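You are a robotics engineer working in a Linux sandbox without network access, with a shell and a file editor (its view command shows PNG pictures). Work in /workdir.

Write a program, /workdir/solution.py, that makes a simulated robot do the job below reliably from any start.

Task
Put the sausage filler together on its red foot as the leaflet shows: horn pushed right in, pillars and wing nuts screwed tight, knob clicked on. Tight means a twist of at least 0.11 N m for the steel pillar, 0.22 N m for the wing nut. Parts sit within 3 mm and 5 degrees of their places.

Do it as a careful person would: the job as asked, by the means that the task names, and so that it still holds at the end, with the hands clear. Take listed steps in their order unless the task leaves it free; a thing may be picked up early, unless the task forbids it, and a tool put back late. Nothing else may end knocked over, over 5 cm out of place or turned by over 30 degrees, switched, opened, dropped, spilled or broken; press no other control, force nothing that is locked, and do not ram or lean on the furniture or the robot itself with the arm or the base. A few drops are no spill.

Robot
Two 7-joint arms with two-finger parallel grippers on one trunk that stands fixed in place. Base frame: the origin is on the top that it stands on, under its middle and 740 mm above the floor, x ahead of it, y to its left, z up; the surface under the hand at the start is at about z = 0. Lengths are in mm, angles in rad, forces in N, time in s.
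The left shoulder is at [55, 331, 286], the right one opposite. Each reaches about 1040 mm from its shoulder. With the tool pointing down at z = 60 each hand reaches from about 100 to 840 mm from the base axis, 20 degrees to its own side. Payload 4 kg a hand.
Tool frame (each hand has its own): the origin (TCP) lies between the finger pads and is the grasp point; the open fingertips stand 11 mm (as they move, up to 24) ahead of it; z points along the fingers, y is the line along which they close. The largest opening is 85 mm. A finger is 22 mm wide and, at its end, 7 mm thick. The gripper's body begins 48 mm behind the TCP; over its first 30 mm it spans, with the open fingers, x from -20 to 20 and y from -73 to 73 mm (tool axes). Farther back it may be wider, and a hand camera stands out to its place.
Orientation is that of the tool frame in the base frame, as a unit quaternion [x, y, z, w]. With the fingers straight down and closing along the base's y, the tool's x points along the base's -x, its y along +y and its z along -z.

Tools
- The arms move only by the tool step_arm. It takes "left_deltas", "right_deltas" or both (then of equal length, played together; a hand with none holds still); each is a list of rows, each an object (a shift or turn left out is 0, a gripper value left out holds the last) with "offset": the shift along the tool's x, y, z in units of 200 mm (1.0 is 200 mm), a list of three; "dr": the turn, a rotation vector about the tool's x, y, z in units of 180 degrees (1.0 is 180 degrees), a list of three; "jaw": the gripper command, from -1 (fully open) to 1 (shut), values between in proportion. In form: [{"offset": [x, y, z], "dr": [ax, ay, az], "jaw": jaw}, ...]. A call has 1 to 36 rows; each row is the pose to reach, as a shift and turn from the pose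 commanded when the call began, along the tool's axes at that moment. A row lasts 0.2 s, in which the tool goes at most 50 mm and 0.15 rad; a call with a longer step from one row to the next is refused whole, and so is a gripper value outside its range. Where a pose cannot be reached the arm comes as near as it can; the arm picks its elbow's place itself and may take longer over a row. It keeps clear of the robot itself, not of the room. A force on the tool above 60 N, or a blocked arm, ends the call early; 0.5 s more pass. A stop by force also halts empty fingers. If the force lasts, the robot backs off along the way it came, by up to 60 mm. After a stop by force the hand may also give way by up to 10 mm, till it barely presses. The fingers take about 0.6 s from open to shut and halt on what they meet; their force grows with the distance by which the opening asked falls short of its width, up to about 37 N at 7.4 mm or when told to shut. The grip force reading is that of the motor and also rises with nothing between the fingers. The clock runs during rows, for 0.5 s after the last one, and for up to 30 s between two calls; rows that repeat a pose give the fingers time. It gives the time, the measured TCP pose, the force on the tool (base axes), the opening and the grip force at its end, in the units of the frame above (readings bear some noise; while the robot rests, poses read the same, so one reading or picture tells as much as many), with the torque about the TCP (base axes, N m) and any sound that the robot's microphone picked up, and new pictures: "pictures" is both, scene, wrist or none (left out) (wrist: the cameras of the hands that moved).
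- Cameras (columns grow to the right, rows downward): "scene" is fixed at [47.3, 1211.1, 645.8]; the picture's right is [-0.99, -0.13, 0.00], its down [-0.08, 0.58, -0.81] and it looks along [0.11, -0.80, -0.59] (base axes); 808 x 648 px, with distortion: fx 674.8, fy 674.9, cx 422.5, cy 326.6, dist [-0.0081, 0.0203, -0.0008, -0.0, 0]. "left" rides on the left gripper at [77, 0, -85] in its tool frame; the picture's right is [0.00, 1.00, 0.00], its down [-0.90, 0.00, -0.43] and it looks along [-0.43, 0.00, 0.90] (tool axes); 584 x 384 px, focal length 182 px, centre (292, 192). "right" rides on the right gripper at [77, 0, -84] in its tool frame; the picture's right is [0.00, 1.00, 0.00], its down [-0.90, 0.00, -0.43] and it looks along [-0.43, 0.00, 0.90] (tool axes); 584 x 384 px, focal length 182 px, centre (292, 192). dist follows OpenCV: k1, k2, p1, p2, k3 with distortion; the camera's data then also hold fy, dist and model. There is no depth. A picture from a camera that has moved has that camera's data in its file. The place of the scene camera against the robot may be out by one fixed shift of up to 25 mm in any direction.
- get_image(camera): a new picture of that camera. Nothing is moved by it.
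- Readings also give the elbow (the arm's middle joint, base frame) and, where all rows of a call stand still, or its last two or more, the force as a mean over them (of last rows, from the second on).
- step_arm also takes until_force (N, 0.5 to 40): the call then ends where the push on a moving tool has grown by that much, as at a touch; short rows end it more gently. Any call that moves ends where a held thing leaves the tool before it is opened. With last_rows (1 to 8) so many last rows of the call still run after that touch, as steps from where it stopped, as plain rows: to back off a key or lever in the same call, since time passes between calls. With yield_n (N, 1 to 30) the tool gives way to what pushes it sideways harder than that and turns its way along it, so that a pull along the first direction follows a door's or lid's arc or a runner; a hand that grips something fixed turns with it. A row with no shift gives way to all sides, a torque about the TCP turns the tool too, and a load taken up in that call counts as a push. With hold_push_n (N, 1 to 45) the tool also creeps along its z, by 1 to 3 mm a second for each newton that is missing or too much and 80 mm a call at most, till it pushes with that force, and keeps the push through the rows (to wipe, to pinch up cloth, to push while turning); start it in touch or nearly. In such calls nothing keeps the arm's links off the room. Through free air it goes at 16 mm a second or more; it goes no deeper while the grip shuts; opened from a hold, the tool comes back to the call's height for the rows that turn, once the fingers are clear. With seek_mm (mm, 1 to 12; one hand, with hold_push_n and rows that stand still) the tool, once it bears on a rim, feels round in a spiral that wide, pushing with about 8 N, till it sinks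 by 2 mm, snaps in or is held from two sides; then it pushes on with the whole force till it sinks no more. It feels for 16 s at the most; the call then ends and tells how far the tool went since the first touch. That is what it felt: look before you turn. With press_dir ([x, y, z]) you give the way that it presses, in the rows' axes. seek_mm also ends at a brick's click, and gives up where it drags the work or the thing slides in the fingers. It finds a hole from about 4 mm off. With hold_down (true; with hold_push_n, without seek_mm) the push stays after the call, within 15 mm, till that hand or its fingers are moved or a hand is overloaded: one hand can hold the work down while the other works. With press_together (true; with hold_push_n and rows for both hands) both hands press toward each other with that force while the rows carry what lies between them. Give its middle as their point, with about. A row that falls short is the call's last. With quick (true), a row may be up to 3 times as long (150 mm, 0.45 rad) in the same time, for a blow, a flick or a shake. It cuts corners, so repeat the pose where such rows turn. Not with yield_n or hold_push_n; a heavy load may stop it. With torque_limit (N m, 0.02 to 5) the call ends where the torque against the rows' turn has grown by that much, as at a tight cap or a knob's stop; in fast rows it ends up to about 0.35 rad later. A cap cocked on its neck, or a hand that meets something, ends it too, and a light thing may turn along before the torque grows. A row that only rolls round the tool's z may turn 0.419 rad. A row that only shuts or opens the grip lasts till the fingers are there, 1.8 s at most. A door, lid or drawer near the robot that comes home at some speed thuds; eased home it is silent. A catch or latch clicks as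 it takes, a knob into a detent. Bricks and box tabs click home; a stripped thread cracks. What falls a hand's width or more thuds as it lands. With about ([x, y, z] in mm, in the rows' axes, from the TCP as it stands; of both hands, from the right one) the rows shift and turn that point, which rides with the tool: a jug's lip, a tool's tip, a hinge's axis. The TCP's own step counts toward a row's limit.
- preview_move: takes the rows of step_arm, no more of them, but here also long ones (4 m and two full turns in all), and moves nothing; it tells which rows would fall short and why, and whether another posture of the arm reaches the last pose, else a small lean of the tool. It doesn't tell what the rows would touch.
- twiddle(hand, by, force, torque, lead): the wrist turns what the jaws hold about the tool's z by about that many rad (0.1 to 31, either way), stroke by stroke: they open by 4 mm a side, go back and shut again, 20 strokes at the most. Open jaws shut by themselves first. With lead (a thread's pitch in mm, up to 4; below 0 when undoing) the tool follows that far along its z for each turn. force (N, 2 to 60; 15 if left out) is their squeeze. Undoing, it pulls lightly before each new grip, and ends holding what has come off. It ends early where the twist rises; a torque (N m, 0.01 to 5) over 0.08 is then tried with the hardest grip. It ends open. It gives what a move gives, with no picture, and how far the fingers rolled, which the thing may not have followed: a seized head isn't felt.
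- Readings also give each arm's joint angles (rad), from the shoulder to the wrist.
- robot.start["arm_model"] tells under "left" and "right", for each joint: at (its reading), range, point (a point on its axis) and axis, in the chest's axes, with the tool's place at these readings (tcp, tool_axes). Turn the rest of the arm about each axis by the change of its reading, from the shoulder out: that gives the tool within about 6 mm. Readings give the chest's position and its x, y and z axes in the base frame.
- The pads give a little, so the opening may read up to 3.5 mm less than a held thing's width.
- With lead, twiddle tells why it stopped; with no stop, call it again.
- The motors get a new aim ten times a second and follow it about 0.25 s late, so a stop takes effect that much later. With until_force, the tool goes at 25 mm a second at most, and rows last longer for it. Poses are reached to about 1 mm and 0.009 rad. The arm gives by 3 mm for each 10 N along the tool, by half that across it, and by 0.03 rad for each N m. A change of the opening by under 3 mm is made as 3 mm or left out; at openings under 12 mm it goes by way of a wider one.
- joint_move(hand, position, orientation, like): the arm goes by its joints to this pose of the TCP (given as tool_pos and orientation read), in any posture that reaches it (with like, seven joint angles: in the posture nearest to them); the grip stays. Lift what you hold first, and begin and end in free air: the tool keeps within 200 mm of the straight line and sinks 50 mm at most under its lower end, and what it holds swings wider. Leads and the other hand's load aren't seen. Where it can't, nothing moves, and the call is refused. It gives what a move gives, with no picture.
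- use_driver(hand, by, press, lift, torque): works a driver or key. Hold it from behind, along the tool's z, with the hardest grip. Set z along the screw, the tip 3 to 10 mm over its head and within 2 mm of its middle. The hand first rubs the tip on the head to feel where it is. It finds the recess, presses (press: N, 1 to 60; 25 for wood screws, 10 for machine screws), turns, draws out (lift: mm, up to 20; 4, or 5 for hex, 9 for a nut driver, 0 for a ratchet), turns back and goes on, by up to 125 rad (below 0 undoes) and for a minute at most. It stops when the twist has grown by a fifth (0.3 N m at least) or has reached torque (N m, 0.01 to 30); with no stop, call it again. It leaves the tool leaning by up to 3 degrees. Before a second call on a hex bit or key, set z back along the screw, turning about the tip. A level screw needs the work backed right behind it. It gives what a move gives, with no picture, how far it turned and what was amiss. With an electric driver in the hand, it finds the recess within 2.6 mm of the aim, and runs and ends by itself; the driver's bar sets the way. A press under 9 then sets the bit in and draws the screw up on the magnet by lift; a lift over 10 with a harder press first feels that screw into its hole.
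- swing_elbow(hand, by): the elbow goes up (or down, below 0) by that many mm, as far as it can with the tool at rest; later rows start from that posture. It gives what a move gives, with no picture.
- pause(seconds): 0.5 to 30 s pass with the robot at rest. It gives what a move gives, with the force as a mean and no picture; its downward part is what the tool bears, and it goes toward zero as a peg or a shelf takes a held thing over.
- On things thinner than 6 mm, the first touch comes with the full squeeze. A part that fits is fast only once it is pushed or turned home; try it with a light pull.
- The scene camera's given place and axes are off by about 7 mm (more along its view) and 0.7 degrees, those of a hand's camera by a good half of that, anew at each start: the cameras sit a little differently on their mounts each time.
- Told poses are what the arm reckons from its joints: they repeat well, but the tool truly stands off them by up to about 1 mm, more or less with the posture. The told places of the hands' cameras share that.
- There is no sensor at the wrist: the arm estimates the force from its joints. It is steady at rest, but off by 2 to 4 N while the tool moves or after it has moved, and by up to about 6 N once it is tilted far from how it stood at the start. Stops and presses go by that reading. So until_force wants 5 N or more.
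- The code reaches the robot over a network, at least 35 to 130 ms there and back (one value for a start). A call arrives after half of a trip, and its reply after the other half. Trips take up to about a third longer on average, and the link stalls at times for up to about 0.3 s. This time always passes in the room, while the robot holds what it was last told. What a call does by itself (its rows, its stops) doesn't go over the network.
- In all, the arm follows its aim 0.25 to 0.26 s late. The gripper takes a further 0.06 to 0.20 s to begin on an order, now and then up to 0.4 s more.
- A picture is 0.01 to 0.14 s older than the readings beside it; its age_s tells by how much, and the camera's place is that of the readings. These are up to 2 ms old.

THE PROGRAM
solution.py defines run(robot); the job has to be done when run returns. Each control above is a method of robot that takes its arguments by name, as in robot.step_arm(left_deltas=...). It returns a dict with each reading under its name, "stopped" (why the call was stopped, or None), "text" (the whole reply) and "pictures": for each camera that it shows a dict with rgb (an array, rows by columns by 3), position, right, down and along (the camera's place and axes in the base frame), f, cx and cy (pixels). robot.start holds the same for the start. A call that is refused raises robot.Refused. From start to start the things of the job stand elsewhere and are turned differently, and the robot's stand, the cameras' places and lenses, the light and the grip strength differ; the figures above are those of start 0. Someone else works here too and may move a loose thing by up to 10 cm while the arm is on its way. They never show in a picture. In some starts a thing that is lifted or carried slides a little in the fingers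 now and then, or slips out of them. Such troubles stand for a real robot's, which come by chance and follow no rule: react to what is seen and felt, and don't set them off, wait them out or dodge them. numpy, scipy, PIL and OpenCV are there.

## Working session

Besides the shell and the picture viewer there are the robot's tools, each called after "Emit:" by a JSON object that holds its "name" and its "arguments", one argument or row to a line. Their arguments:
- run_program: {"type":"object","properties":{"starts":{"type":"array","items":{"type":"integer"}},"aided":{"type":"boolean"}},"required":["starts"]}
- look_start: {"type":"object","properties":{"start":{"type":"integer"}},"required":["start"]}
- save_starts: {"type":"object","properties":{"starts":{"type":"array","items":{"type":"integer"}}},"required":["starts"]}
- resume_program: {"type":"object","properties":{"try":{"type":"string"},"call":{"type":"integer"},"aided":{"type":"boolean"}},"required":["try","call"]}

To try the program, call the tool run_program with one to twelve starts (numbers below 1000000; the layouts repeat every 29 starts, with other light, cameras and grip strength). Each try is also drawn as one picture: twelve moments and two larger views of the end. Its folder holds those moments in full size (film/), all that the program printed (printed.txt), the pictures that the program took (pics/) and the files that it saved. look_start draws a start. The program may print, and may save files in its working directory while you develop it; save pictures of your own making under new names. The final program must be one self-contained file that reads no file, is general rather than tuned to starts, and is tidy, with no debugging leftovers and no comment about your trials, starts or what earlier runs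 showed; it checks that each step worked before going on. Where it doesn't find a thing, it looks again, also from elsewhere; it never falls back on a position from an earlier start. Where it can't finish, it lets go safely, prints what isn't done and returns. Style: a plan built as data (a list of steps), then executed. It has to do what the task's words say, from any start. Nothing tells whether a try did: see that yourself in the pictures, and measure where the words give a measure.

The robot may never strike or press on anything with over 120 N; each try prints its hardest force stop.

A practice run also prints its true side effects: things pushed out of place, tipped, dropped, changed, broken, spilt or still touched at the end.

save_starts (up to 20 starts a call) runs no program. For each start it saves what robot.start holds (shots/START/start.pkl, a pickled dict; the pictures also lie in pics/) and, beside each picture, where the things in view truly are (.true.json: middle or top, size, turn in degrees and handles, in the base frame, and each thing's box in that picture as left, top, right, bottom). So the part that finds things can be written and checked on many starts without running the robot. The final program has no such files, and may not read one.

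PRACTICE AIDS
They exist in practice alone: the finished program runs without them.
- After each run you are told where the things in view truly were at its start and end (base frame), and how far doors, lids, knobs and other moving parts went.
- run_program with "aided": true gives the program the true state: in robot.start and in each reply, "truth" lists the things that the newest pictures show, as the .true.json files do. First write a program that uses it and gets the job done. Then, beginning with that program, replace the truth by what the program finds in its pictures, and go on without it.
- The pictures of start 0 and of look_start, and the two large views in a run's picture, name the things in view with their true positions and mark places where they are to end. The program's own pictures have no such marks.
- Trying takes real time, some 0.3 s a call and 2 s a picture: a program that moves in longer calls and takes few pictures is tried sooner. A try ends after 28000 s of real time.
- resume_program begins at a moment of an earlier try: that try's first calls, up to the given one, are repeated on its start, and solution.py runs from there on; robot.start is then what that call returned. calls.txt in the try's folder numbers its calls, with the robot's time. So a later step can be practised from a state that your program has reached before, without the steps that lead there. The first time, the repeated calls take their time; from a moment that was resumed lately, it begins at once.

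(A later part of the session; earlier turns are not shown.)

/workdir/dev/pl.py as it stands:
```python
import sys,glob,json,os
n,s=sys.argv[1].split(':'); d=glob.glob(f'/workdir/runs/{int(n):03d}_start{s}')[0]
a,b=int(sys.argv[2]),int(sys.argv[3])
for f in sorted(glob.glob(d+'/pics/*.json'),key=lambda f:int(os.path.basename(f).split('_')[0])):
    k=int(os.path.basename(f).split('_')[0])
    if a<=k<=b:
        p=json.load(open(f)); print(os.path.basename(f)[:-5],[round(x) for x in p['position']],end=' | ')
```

View /workdir/runs/077_start345/film.png

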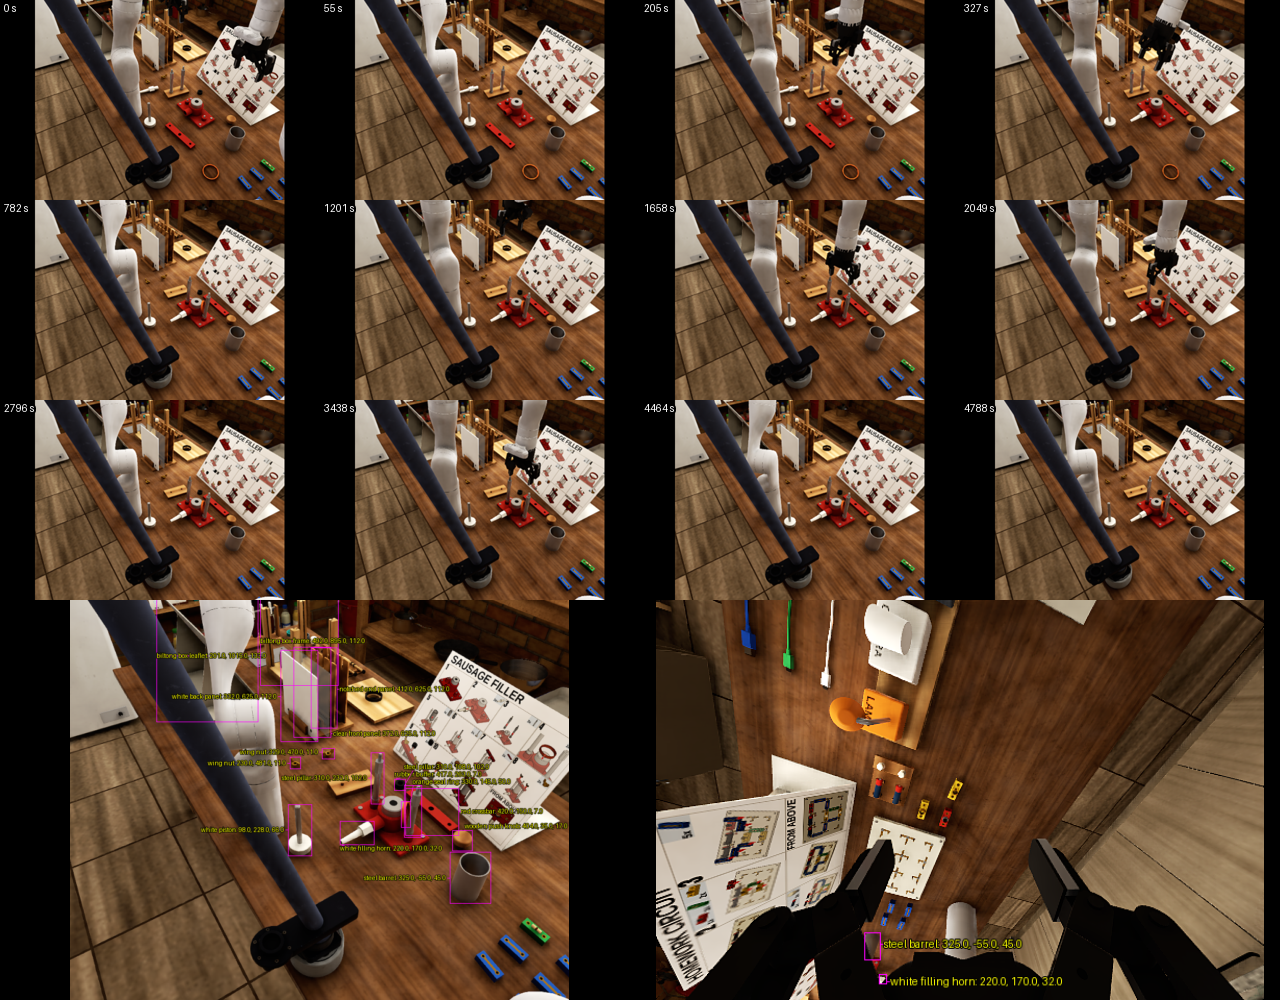

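```bash
cd /workdir && cmp solution.py keep/clean_075.py && echo same && wc -l solution.py && ls && ls dev && cat dev/ps.py && ls -d tries/* 2>/dev/null | tail -15
```

```text
same
1871 solution.py
dev
keep
pics
runs
shots
solution.py
src
start0
audit.py
bench1.py
bench2.py
bench3.py
bench4.py
bench5.py
build.py
chain.py
clean
conf.py
cr.py
data.py
det.py
det2.py
detrep.py
e1.py
explore_lib.py
geo.py
go.sh
held.py
held2.py
hops.py
ins.py
k1.py
k2.py
k3.py
k4.py
k5.py
k6.py
k7.py
lib.py
log.py
lr.py
m.py
m_foot.py
m_parts.py
out
p.py
pl.py
ps.py
ratings.py
ringbias.py
ringend.py
ringlog.py
rv.py
sag.py
seq.py
sheet.py
spy.py
st.py
ster.py
sub.py
sum.py
t.py
t1.py
t2.py
t3.py
t4.py
t5.py
t6.py
t7.py
t8.py
t9.py
uv.py
vis.py
x1.py
x2.py
x3.py
x4.py
x5.py
x6.py
xlib.py
import sys,glob,cv2,numpy as np
n,s=sys.argv[1].split(':'); d=glob.glob(f'/workdir/runs/{int(n):03d}_start{s}')[0]
ims=[]
for k in sys.argv[2].split(','):
    f=glob.glob(f'{d}/pics/{int(k):03d}_[lr]*.png')[0]; im=cv2.imread(f)[0:340,110:470]
    im=cv2.resize((255*(im/255.)**0.7).astype(np.uint8),None,fx=2,fy=2,interpolation=cv2.INTER_CUBIC); cv2.putText(im,k,(5,20),0,0.7,(0,255,0),2); ims.append(im)
while len(ims)%3: ims.append(0*ims[0])
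cv2.imwrite('/workdir/dev/out/ps.png',np.vstack([np.hstack(ims[i:i+3]) for i in range(0,len(ims),3)]))
```

```bash
cd /workdir && python3 dev/pl.py 077:345 255 330; sed -n 250,312p runs/077_start345/calls.txt | cut -c1-260; head -40 runs/077_start345/printed.txt | cut -c1-240
```

```text
263_left [237, 257, 254] | 267_left [89, -112, 382] | 273_left [88, -111, 156] | 282_left [384, 205, 208] | 301_left [238, 149, 295] | 304_left [327, 95, 294] | 306_left [386, 188, 295] | 308_left [299, 246, 295] | 311_left [236, 149, 295] | 314_left [327, 95, 295] | 316_left [386, 188, 295] | 318_left [299, 246, 294] | 324_right [294, 106, 414] | 326_right [247, 47, 414] | 328_right [295, -14, 414] | 330_right [245, -73, 415] | 250 662.2 s step_arm
251 663.6 s step_arm
252 664.9 s joint_move
253 666.1 s step_arm
254 669.9 s step_arm
255 670.7 s step_arm
256 673.2 s step_arm
257 675.5 s step_arm
258 677.5 s step_arm
259 679.8 s step_arm
260 681.2 s step_arm
261 682.8 s step_arm
262 684.0 s step_arm
263 695.3 s joint_move
264 695.4 s get_image
265 700.5 s joint_move
266 700.6 s get_image
267 706.0 s joint_move
268 706.1 s get_image
269 711.2 s joint_move
270 711.3 s get_image
271 722.3 s step_arm
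272 736.4 s joint_move
273 736.4 s get_image
274 741.6 s joint_move
275 741.6 s get_image
276 747.1 s joint_move
277 747.2 s get_image
278 752.3 s joint_move
279 752.4 s get_image
280 754.8 s step_arm
281 758.9 s joint_move
282 763.0 s joint_move
283 767.2 s joint_move
284 770.7 s joint_move
285 770.8 s get_image
286 772.5 s step_arm
287 772.6 s get_image
288 773.7 s step_arm
289 773.8 s get_image
290 774.8 s step_arm
291 774.9 s get_image
292 776.1 s step_arm
293 776.1 s get_image
294 778.0 s joint_move
295 778.1 s get_image
296 779.8 s step_arm
297 779.9 s get_image
298 781.6 s step_arm
299 781.7 s get_image
300 783.5 s step_arm
301 783.6 s get_image
302 784.6 s step_arm
303 784.7 s get_image
304 787.7 s joint_move
305 787.7 s get_image
306 789.5 s step_arm
307 789.6 s get_image
308 790.7 s step_arm
309 790.8 s get_image
310 791.8 s step_arm
311 791.8 s get_image
312 793.8 s step_arm
horn: done
pillar: done
pillar: done
ring: the ring is not to be felt on the spigot
ring: no loose ring is to be seen
ring: no loose ring is to be seen
ring: no loose ring is to be seen
ring: no loose ring is to be seen
ring: no loose ring is to be seen
ring: no loose ring is to be seen
ring: no loose ring is to be seen
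ring: no loose ring is to be seen
ring: no loose ring is to be seen
ring: no loose ring is to be seen
ring: no loose ring is to be seen
ring: no loose ring is to be seen
ring: no loose ring is to be seen
ring: no loose ring is to be seen
ring: no loose ring is to be seen
Stopped, as the ring could not be fitted. Not done: ring, barrel, piston, crossbar, nut, nut, buffer, knob.
```

```bash
cd /workdir && python3 dev/ps.py 077:345 273,282,301,304,306,308; ls runs/077_start345; cat dev/pl.py
```

```text
calls.txt
film
film.png
pics
printed.txt
solution.py
import sys,glob,json,os
n,s=sys.argv[1].split(':'); d=glob.glob(f'/workdir/runs/{int(n):03d}_start{s}')[0]
a,b=int(sys.argv[2]),int(sys.argv[3])
for f in sorted(glob.glob(d+'/pics/*.json'),key=lambda f:int(os.path.basename(f).split('_')[0])):
    k=int(os.path.basename(f).split('_')[0])
    if a<=k<=b:
        p=json.load(open(f)); print(os.path.basename(f)[:-5],[round(x) for x in p['position']],end=' | ')
```

View /workdir/dev/out/ps.png

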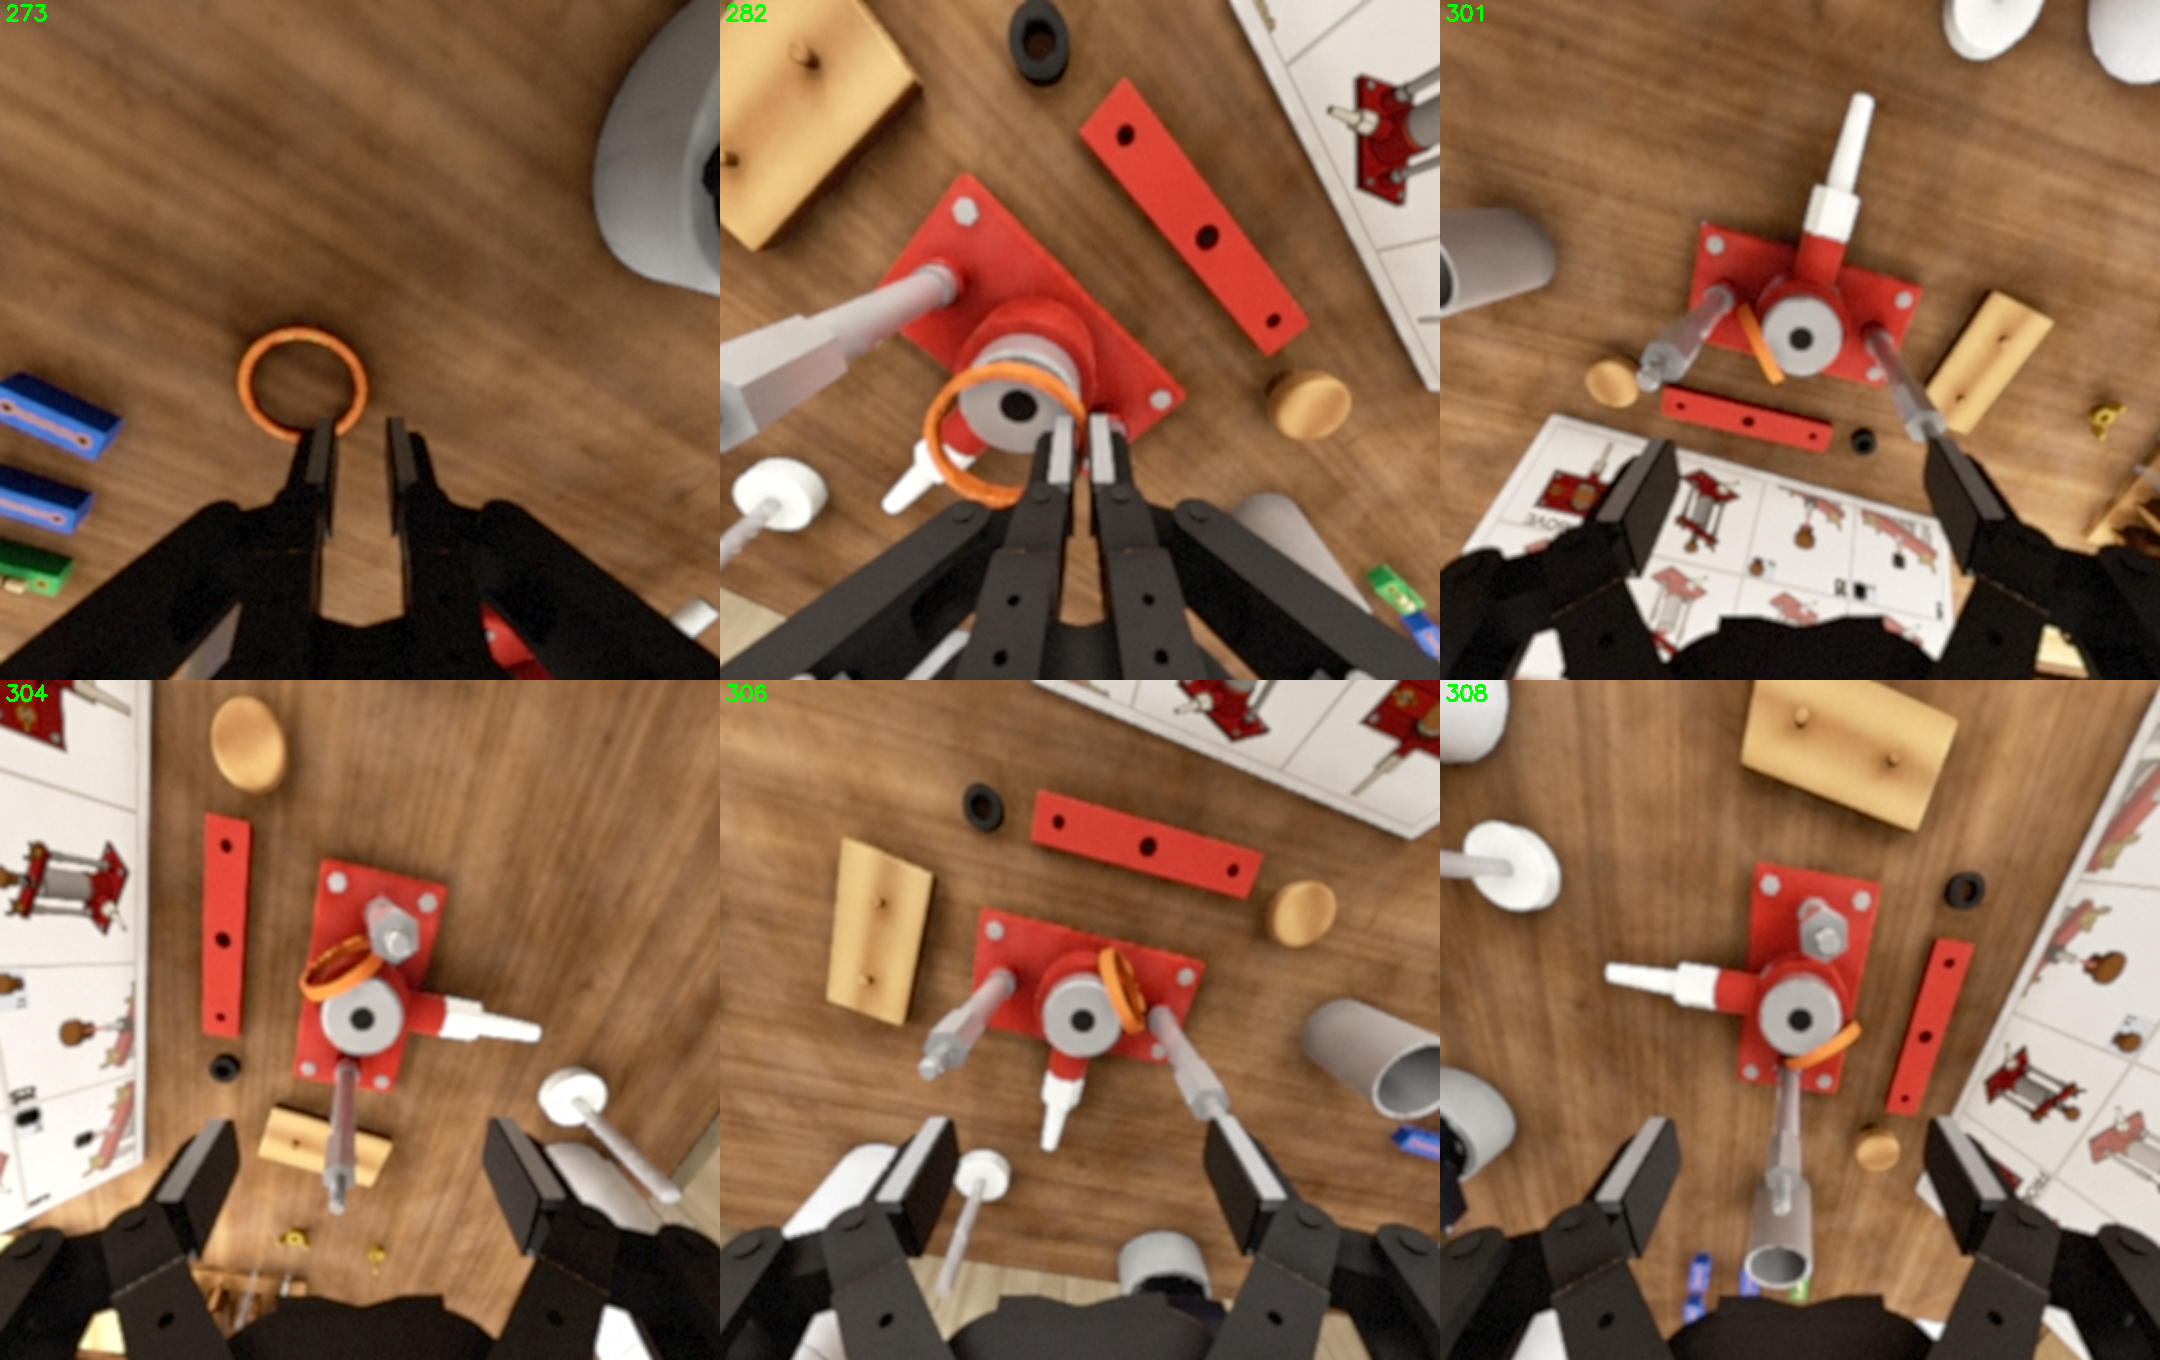

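```bash
cd /workdir && wc -l src/*.py && cat src/00*.py src/10*.py src/20*.py src/25*.py 2>/dev/null
```

```text
   19 src/00_head.py
  188 src/10_geometry.py
  141 src/20_parts.py
   38 src/25_hand.py
  165 src/30_vision.py
  125 src/35_search.py
  178 src/40_arm.py
   44 src/50_room.py
  143 src/55_bench.py
  194 src/60_moves.py
   73 src/65_airway.py
  497 src/70_job.py
   42 src/90_plan.py
 1847 total
"""Put the sausage filler together on its red foot, in the order of the leaflet.

Lengths are in mm, angles in rad, forces in N; places are in the robot's base frame.
"""
from collections import Counter, namedtuple
from contextlib import suppress
from dataclasses import dataclass
from functools import cache, cached_property
from itertools import pairwise, product

import cv2
import numpy as np
from scipy.sparse import csr_array
from scipy.sparse.csgraph import dijkstra
from scipy.spatial import ConvexHull, Delaunay, KDTree
from scipy.spatial.transform import Rotation

PI = np.pi
X, Y, Z = np.eye(3)
# ------------------------------------------------------------------ geometry

def wrap(angle, period=2 * PI):
    return (angle + period / 2) % period - period / 2


def turn(vector):
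    return Rotation.from_rotvec(vector).as_matrix()


def turn_of(matrix):
    return Rotation.from_matrix(matrix).as_rotvec()


def heading(yaw):
    return np.array([np.cos(yaw), np.sin(yaw), 0.0])


def ring_of(radius, count):
    return [radius * heading(2 * PI * k / count) for k in range(count)]


def bearing(vector):
    return np.arctan2(vector[1], vector[0])


def length(vector):
    return np.linalg.norm(vector, axis=-1)


class Pose(namedtuple("Pose", "p R")):
    """A place p and axes R (as columns)."""

    def __matmul__(self, other):
        return Pose(self.apply(other.p), self.R @ other.R)

    def apply(self, points):
        return np.asarray(points, float) @ self.R.T + self.p

    def inverse(self):
        return Pose(-self.p @ self.R, self.R.T)

    def moved(self, shift):
        return Pose(self.p + shift, self.R)

    def at_height(self, z):
        return self.moved((z - self.p[2]) * Z)

    def nudged(self, change, about=(0, 0, 0)):
        """Shifted by change[:3], and turned by change[3:] about a point of its own."""
        R = turn(change[3:]) @ self.R
        return Pose(self.apply(about) + change[:3] - R @ about, R)

    @property
    def stands(self):
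        """Whether its z is more or less plumb."""
        return abs(self.R[2, 2]) > 0.8

    @property
    def yaw(self):
        return np.arctan2(-self.R[0, 1], self.R[1, 1])


def spun(pose, count):
    """The pose in so many positions round its own z."""
    return [pose @ upright(0, 0, 0, 2 * PI * k / count) for k in range(count)]


def upright(x, y, z=0.0, yaw=0.0):
    return Pose(np.array([x, y, z], float), turn(yaw * Z))


def pointing_down(yaw, tilt=0.0):
    """Tool axes whose camera faces along yaw; a tilt swings the fingers to the camera's side."""
    return turn(yaw * Z) @ np.diag([-1.0, 1.0, -1.0]) @ turn(tilt * Y)


class Solid:
    """A convex piece between two polygons, with sample points along its edges."""

    def __init__(self, lower, upper, outlined=True, opaque=True):
        self.corners = np.vstack([lower, upper])
        self.planes = np.unique(ConvexHull(self.corners).equations.round(5), axis=0)
        self.outlined, self.opaque = outlined, opaque

    def edges(self, spacing):
        """Rows of point, direction and the normals of the two faces that meet there."""
        lower, upper = np.split(self.corners, 2)
        pairs = [(lower, np.roll(lower, 1, 0)), (upper, np.roll(upper, 1, 0)), (lower, upper)]
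        for starts, ends in pairs if self.opaque else pairs[1:2]:
            for a, b in zip(starts, ends):
                touching = np.abs(self.planes @ np.append((a + b) / 2, 1)) < 0.01
                faces = self.planes[touching, :3]
                other = faces[np.argmin(faces @ faces[0])]
                normals = (faces[0], other) if self.opaque else (self.top, self.top)
                count = max(1, round(length(b - a) / spacing))
                for t in (np.arange(count) + 0.5) / count:
                    yield np.r_[a + t * (b - a), (b - a) / length(b - a), *normals]

    @property
    def top(self):
        lower, upper = np.split(self.corners, 2)
        axis = upper.mean(0) - lower.mean(0)
        return axis / length(axis)

    def hides(self, points, eye):
        """Which of the points lie behind or inside this piece, as seen from the eye."""
        depth = points @ self.planes[:, :3].T + self.planes[:, 3] + 0.4
        slope = (eye - points) @ self.planes[:, :3].T
        share = -depth / np.where(np.abs(slope) < 1e-9, 1e-9, slope)
        enters = np.where(slope < 0, share, 0).max(1)
        leaves = np.where(slope >= 0, share, 1).min(1)
        return enters < leaves


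def rod(radius, start, end, end_radius=None, sides=32, at=(0, 0), along=Z, **options):
    """A cylinder, cone or prism; along=X lays it down, and at is then (y, z)."""
    angles = 2 * PI * np.arange(sides) / sides
    ring = np.c_[np.cos(angles), np.sin(angles)]
    order = [0, 1, 2] if along is Z else [2, 0, 1]
    ends = [(radius, start), (end_radius or radius, end)]
    return Solid(*[np.c_[r * ring + at, np.full(sides, h)][:, order] for r, h in ends], **options)


def hole(radius, height, **options):
    return rod(radius, height - 1, height, opaque=False, **options)


def box(xs, ys, zs, **options):
    outline = [(xs[0], ys[0]), (xs[1], ys[0]), (xs[1], ys[1]), (xs[0], ys[1])]
    return Solid(*[np.array([(x, y, z) for x, y in outline], float) for z in zs], **options)


class Shape:
    """A thing made of convex pieces; of a smooth one only the contour shows."""

    def __init__(self, *solids, spacing=2.5, smooth=False):
        self.solids, self.spacing, self.smooth = solids, spacing, smooth

    @cached_property
    def edges(self):
        return np.array([row for solid in self.solids if solid.outlined
                         for row in solid.edges(self.spacing)])

    @property
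    def points(self):
        return self.edges[:, :3]

    @cached_property
    def corners(self):
        return np.vstack([solid.corners for solid in self.solids])

    @cached_property
    def middle(self):
        return (self.corners.min(0) + self.corners.max(0)) / 2

    def holds(self, points, margin):
        return np.any([(np.c_[points, np.ones(len(points))] @ solid.planes.T).max(1) < margin
                       for solid in self.solids], axis=0)

    def hides(self, points, eye):
        return np.any([solid.hides(points, eye) for solid in self.solids if solid.opaque], axis=0)

    def outline(self, eye):
        """Points and directions of the edges that show from the eye, in the shape's own axes."""
        points, directions, first, second = np.split(self.edges, 4, axis=1)
        facing = [((eye - points) * normal).sum(1) > 0 for normal in (first, second)]
        cosine = (first * second).sum(1)
        sharp = (cosine < 0.8) | (cosine > 0.9999)
        shows = (facing[0] ^ facing[1]) | (sharp & facing[0])
        beyond = self.smooth * (points[shows] - eye)
        shows[shows] = ~self.hides(points[shows] + beyond, eye)
        return points[shows], directions[shows]


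def paint(image, pixels, value):
    """Fill the convex hull of the pixels."""
    hull = cv2.convexHull(pixels.round().astype(np.int32))
    cv2.fillConvexPoly(image, hull, np.atleast_1d(value).astype(float).tolist())


def warp(image, homography, size):
    return cv2.warpPerspective(image, homography, size, flags=cv2.INTER_LINEAR | cv2.WARP_INVERSE_MAP)


def grow(image, radius):
    size = 2 * round(radius) + 1
    return cv2.dilate(image, cv2.getStructuringElement(cv2.MORPH_ELLIPSE, (size, size)))
# ------------------------------------------------------------------ the kit

STUD_SPAN = 62.0
SOCKET_FACE, SOCKET_HEIGHT = -62.0, 34.0
BOSS_TOP, STUD_TOP, SHOULDER, SPIGOT_TOP = 30.0, 37.5, 55.0, 75.0
BLOCK_TOP, PIN_TOP = 16.0, 26.0


def wing(side):
    outline = [(7.3, 1.8), (18.8, 8.4), (18.8, 20.5), (12.5, 20.5), (7.3, 10)]
    return Solid(*[np.array([(side * x, y, z) for x, z in outline]) for y in (-1.8, 1.8)])


FOOT = Shape(
    box((-46, 46), (-87.7, 87.7), (0, 9.5)),
    rod(34, 9.5, SHOULDER, outlined=False),
    rod(25.9, SHOULDER, SPIGOT_TOP - 2),
    hole(9, SPIGOT_TOP),
    rod(15, SOCKET_FACE, -30, at=(0, SOCKET_HEIGHT), along=X),
    *[rod(12, 9.5, BOSS_TOP, at=(0, y), outlined=False) for y in (-STUD_SPAN, STUD_SPAN)],
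    *[rod(3.8, BOSS_TOP, STUD_TOP, at=(0, y), sides=16) for y in (-STUD_SPAN, STUD_SPAN)],
    *[rod(6, 9.5, 14, at=(x, y), sides=6) for x in (-33, 33) for y in (-75, 75)])
HORN = Shape(rod(5.7, -51, 1.5, 8.2, at=(0, 12.5), along=X),
             rod(14.6, 1.5, 27, sides=6, at=(0, 12.5), along=X),
             rod(9.1, 27, 51, at=(0, 12.5), along=X))
PILLAR = Shape(rod(9.7, 0, 10), rod(7.6, 10, 93), rod(9.9, 93, 123.3, sides=6),
               rod(3.8, 123.3, 144.4, sides=16))
BLOCK = Shape(box((-60, 60), (-30, 30), (0, BLOCK_TOP)),
              *[rod(3.8, BLOCK_TOP, PIN_TOP, at=(x, 0), sides=8, outlined=False) for x in (-30, 30)])
RING = Shape(rod(30, 0, 8), hole(26.3, 8))
BARREL = Shape(rod(29, 0, 90), hole(26, 90))
PISTON = Shape(rod(25.6, 0, 14), rod(6, 14, 132, sides=16))
CROSSBAR = Shape(box((-78, 78), (-14, 14), (0, 14)), hole(6.6, 14),
                 *[hole(4.5, 14, at=(x, 0), sides=16) for x in (-STUD_SPAN, STUD_SPAN)])
NUT = Shape(rod(9.1, 0, 10), hole(4.2, 10, sides=16), wing(1), wing(-1), spacing=1.5)
BUFFER = Shape(rod(13, 0, 14), hole(7.4, 14))
KNOB = Shape(rod(13.8, 0, 20.5), rod(21, 20.5, 30), rod(21, 30, 33, 16), smooth=True)

ROUND = 24

# A way to lie: the turn from upright, the height at which the outline shows best, what it stands on.
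Rest = namedtuple("Rest", "tilt level floor", defaults=[0.0])


class Pinch(namedtuple("Pinch", "point bite width lean squeeze yaw", defaults=[-1.0, 0.0, 0.0])):
    """A way to grip: the point between the pads, how far the fingertips pass it, the width there, the
    most that the tool may lean when it fits the part (below 0: the grip is only for righting the part),
    the opening asked for, and the turn from closing along y."""


@dataclass(frozen=True, eq=False)
class Kind:
    """A kind of thing. Its tint is how it stands out from the table: lighter, redder, yellower."""

    name: str
    shape: Shape
    tint: tuple
    symmetry: int
    rests: tuple
    pinches: tuple = ()

    def resting(self, rest):
        """Its pose when it lies that way with its middle over the origin."""
        R = turn(rest.tilt)
        lowest = (self.shape.corners @ R[2]).min()
        return Pose(np.r_[-(R @ self.shape.middle)[:2], rest.floor - lowest], R)

    def settled(self, pose):
        """The pose out of the table, and rolled so that its y is level where that makes no difference."""
        if self.symmetry > 2 and not pose.stands:
            pose = pose @ upright(0, 0, 0, np.arctan2(-pose.R[2, 1], -pose.R[2, 0]))
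        return pose.moved(max(0, -pose.apply(self.shape.corners)[:, 2].min()) * Z)

    def is_round(self, pose):
        return self.symmetry == ROUND and pose.stands

    def alike(self, pose):
        """The poses that cannot be told from this one and leave the same side down."""
        return spun(pose, self.symmetry if pose.stands else 1)


RED, ORANGE, BRASS, PINE = (0, 0.94, -0.29), (0.2, 0.3, 0.35), (0.1, -0.12, 0.48), (0.3, -0.14, 0)
WHITE, STEEL, DARK, BEECH = (0.65, -0.5, -0.6), (0.3, -0.4, -0.5), (-0.6, -0.15, -0.3), (0.25, -0.07, 0.12)
UP, OVER = 0 * Y, PI / 2 * Y

KINDS = {kind.name: kind for kind in [
    Kind("foot", FOOT, RED, 1, (Rest(UP, 16),)),
    Kind("block", BLOCK, PINE, 2, (Rest(UP, 16),)),
    Kind("horn", HORN, WHITE, 1, (Rest(UP, 12),), (Pinch((13, 0, 12.5), 10, 28.9, 1), Pinch((-22, 0, 12.5), 6, 15))),
    Kind("pillar", PILLAR, STEEL, 6, (Rest(UP, 120), Rest(UP, 136, BLOCK_TOP), Rest(OVER, 10)),
         (Pinch((0, 0, 108), 24, 17.5, 0), Pinch((0, 0, 76), 6, 15.2), Pinch((0, 0, 34), 6, 15.2))),
    Kind("ring", RING, ORANGE, ROUND, (Rest(UP, 6),), (Pinch((0, 27.1, 4), 0.5, 5.3, 0),)),
    Kind("barrel", BARREL, STEEL, ROUND, (Rest(UP, 88), Rest(OVER, 30)),
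         (Pinch((0, 0, 72), 8, 57.3, 1), Pinch((0, 0, 30), 8, 57.3))),
    Kind("piston", PISTON, WHITE, ROUND, (Rest(UP, 12), Rest(1.735 * Y, 20)),
         (Pinch((0, 0, 116), 20, 12, 1), Pinch((0, 0, 50), 10, 12))),
    Kind("crossbar", CROSSBAR, RED, 2, (Rest(UP, 12), Rest(PI / 2 * X, 26)),
         (Pinch((0, 0, 7), 5, 28.1, 1), Pinch((40, 0, 7), 5, 28.1))),
    Kind("nut", NUT, BRASS, 2, (Rest(UP, 12), Rest(PI / 2 * X, 10), Rest(2.18 * X, 10), Rest(PI * X, 16)),
         (Pinch((0, 0, 15), 4, 3.9, 0), Pinch((0, 0, 6), 4, 18.2), Pinch((0, 0, 14), 6, 37.6, yaw=PI / 2),
          Pinch((0, 0, 9), 4, 37.6, yaw=PI / 2))),
    Kind("buffer", BUFFER, DARK, ROUND, (Rest(UP, 12), Rest(OVER, 13)),
         (Pinch((0, 0, 7), 5, 23.5, 0.6, squeeze=21),)),
    Kind("knob", KNOB, BEECH, ROUND, (Rest(UP, 28), Rest(PI * Y, 14), Rest(1.17 * Y, 20)),
         (Pinch((0, 0, 24.5), 7.5, 42.1, 0.6),))]}


@dataclass(eq=False)
class Part:
    """A thing on the table, where it was last seen."""

    kind: Kind
    pose: Pose = None
    lost: bool = True
    fitted: bool = False

    @property
    def middle(self):
        return self.pose.apply(self.kind.shape.middle)

    @property
    def thing(self):
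        return self.kind.shape, self.pose

    def lookalikes(self, propped):
        """Poses much like this from above: slid along and end for end if it lies, raised or tipped if it's propped."""
        pose, middle = self.pose, self.kind.shape.middle
        if pose.stands:
            return [pose] + propped * [pose.nudged(np.r_[10 * Z, tilt], middle) for tilt in (0 * Z, *ring_of(0.5, 6))]
        return [end.moved(along * end.R[:, 2] * (1, 1, 0) + lift * Z)
                for end in (pose, pose.nudged(np.r_[0 * Z, PI * Z], middle))
                for along in range(-24, 25, 8) for lift in (0, 10)[:1 + propped]]

    def holds(self, other):
        """Whether the other thing lies within this one, with its middle and a good share of its edges."""
        points = (self.pose.inverse() @ other.pose).apply([other.kind.shape.middle, *other.kind.shape.points])
        middle, *edges = self.kind.shape.holds(points, 6 if self.kind.pinches else 0)
        return middle and np.mean(edges) > 0.3

    def distance(self, point):
        return length((self.middle - point)[:2])
# ------------------------------------------------------------------ the hand

def fingertip(opening):
    """How far the fingertips stand ahead of the TCP."""
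    return np.sqrt(57 ** 2 - (opening / 2 - 6.3) ** 2) - 33


def hand_boxes(opening):
    """The hand as boxes (x range, y range, z range) in the tool's axes."""
    half, tip = opening / 2, fingertip(opening)
    finger = [((-11, 11), (half, half + 8), (tip - 16, tip)),
              ((-11, 11), (half, half + 11), (tip - 38, tip - 16)),
              ((-15, 15), (half - 2, half + 26), (tip - 60, tip - 40)),
              ((-19, 19), (0, 62 + half / 4), (-104, -62)),
              ((-19, 19), (half / 2, half + 31), (-62, tip - 58))]
    mirrored = [(xs, (-ys[1], -ys[0]), zs) for xs, ys, zs in finger]
    return finger + mirrored + [((-20, 20), (-30, 30), (-62, -48)),
                                ((-53, -30), (-15, 15), (-121, -85)),
                                ((-40, 40), (-40, 40), (-260, -100)),
                                ((60, 100), (-15, 15), (-125, -83)),
                                ((30, 82), (-47, 47), (-172, -143)),
                                ((-60, 60), (-60, 60), (-360, -260))]


@cache
def hand_points(opening):
    """Points all over those faces of the hand that can come to lie underneath."""
    points = []
    for ranges in hand_boxes(opening):
        xs, ys, zs = [np.linspace(low, high, int((high - low) / 8) + 2) for low, high in ranges]
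        points += [*product(xs, ys, zs[-1:]), *product(xs[[0, -1]], ys, zs)]
    return np.array(points)


def touches_hand(points, opening):
    """Whether any of these points, in the tool's axes, comes within 3 mm of the hand behind its pads."""
    return any(np.all((points > low - 3) & (points < high + 3), axis=1).any()
               for low, high in np.transpose(hand_boxes(opening), (0, 2, 1)) if high[0] > 11)
```

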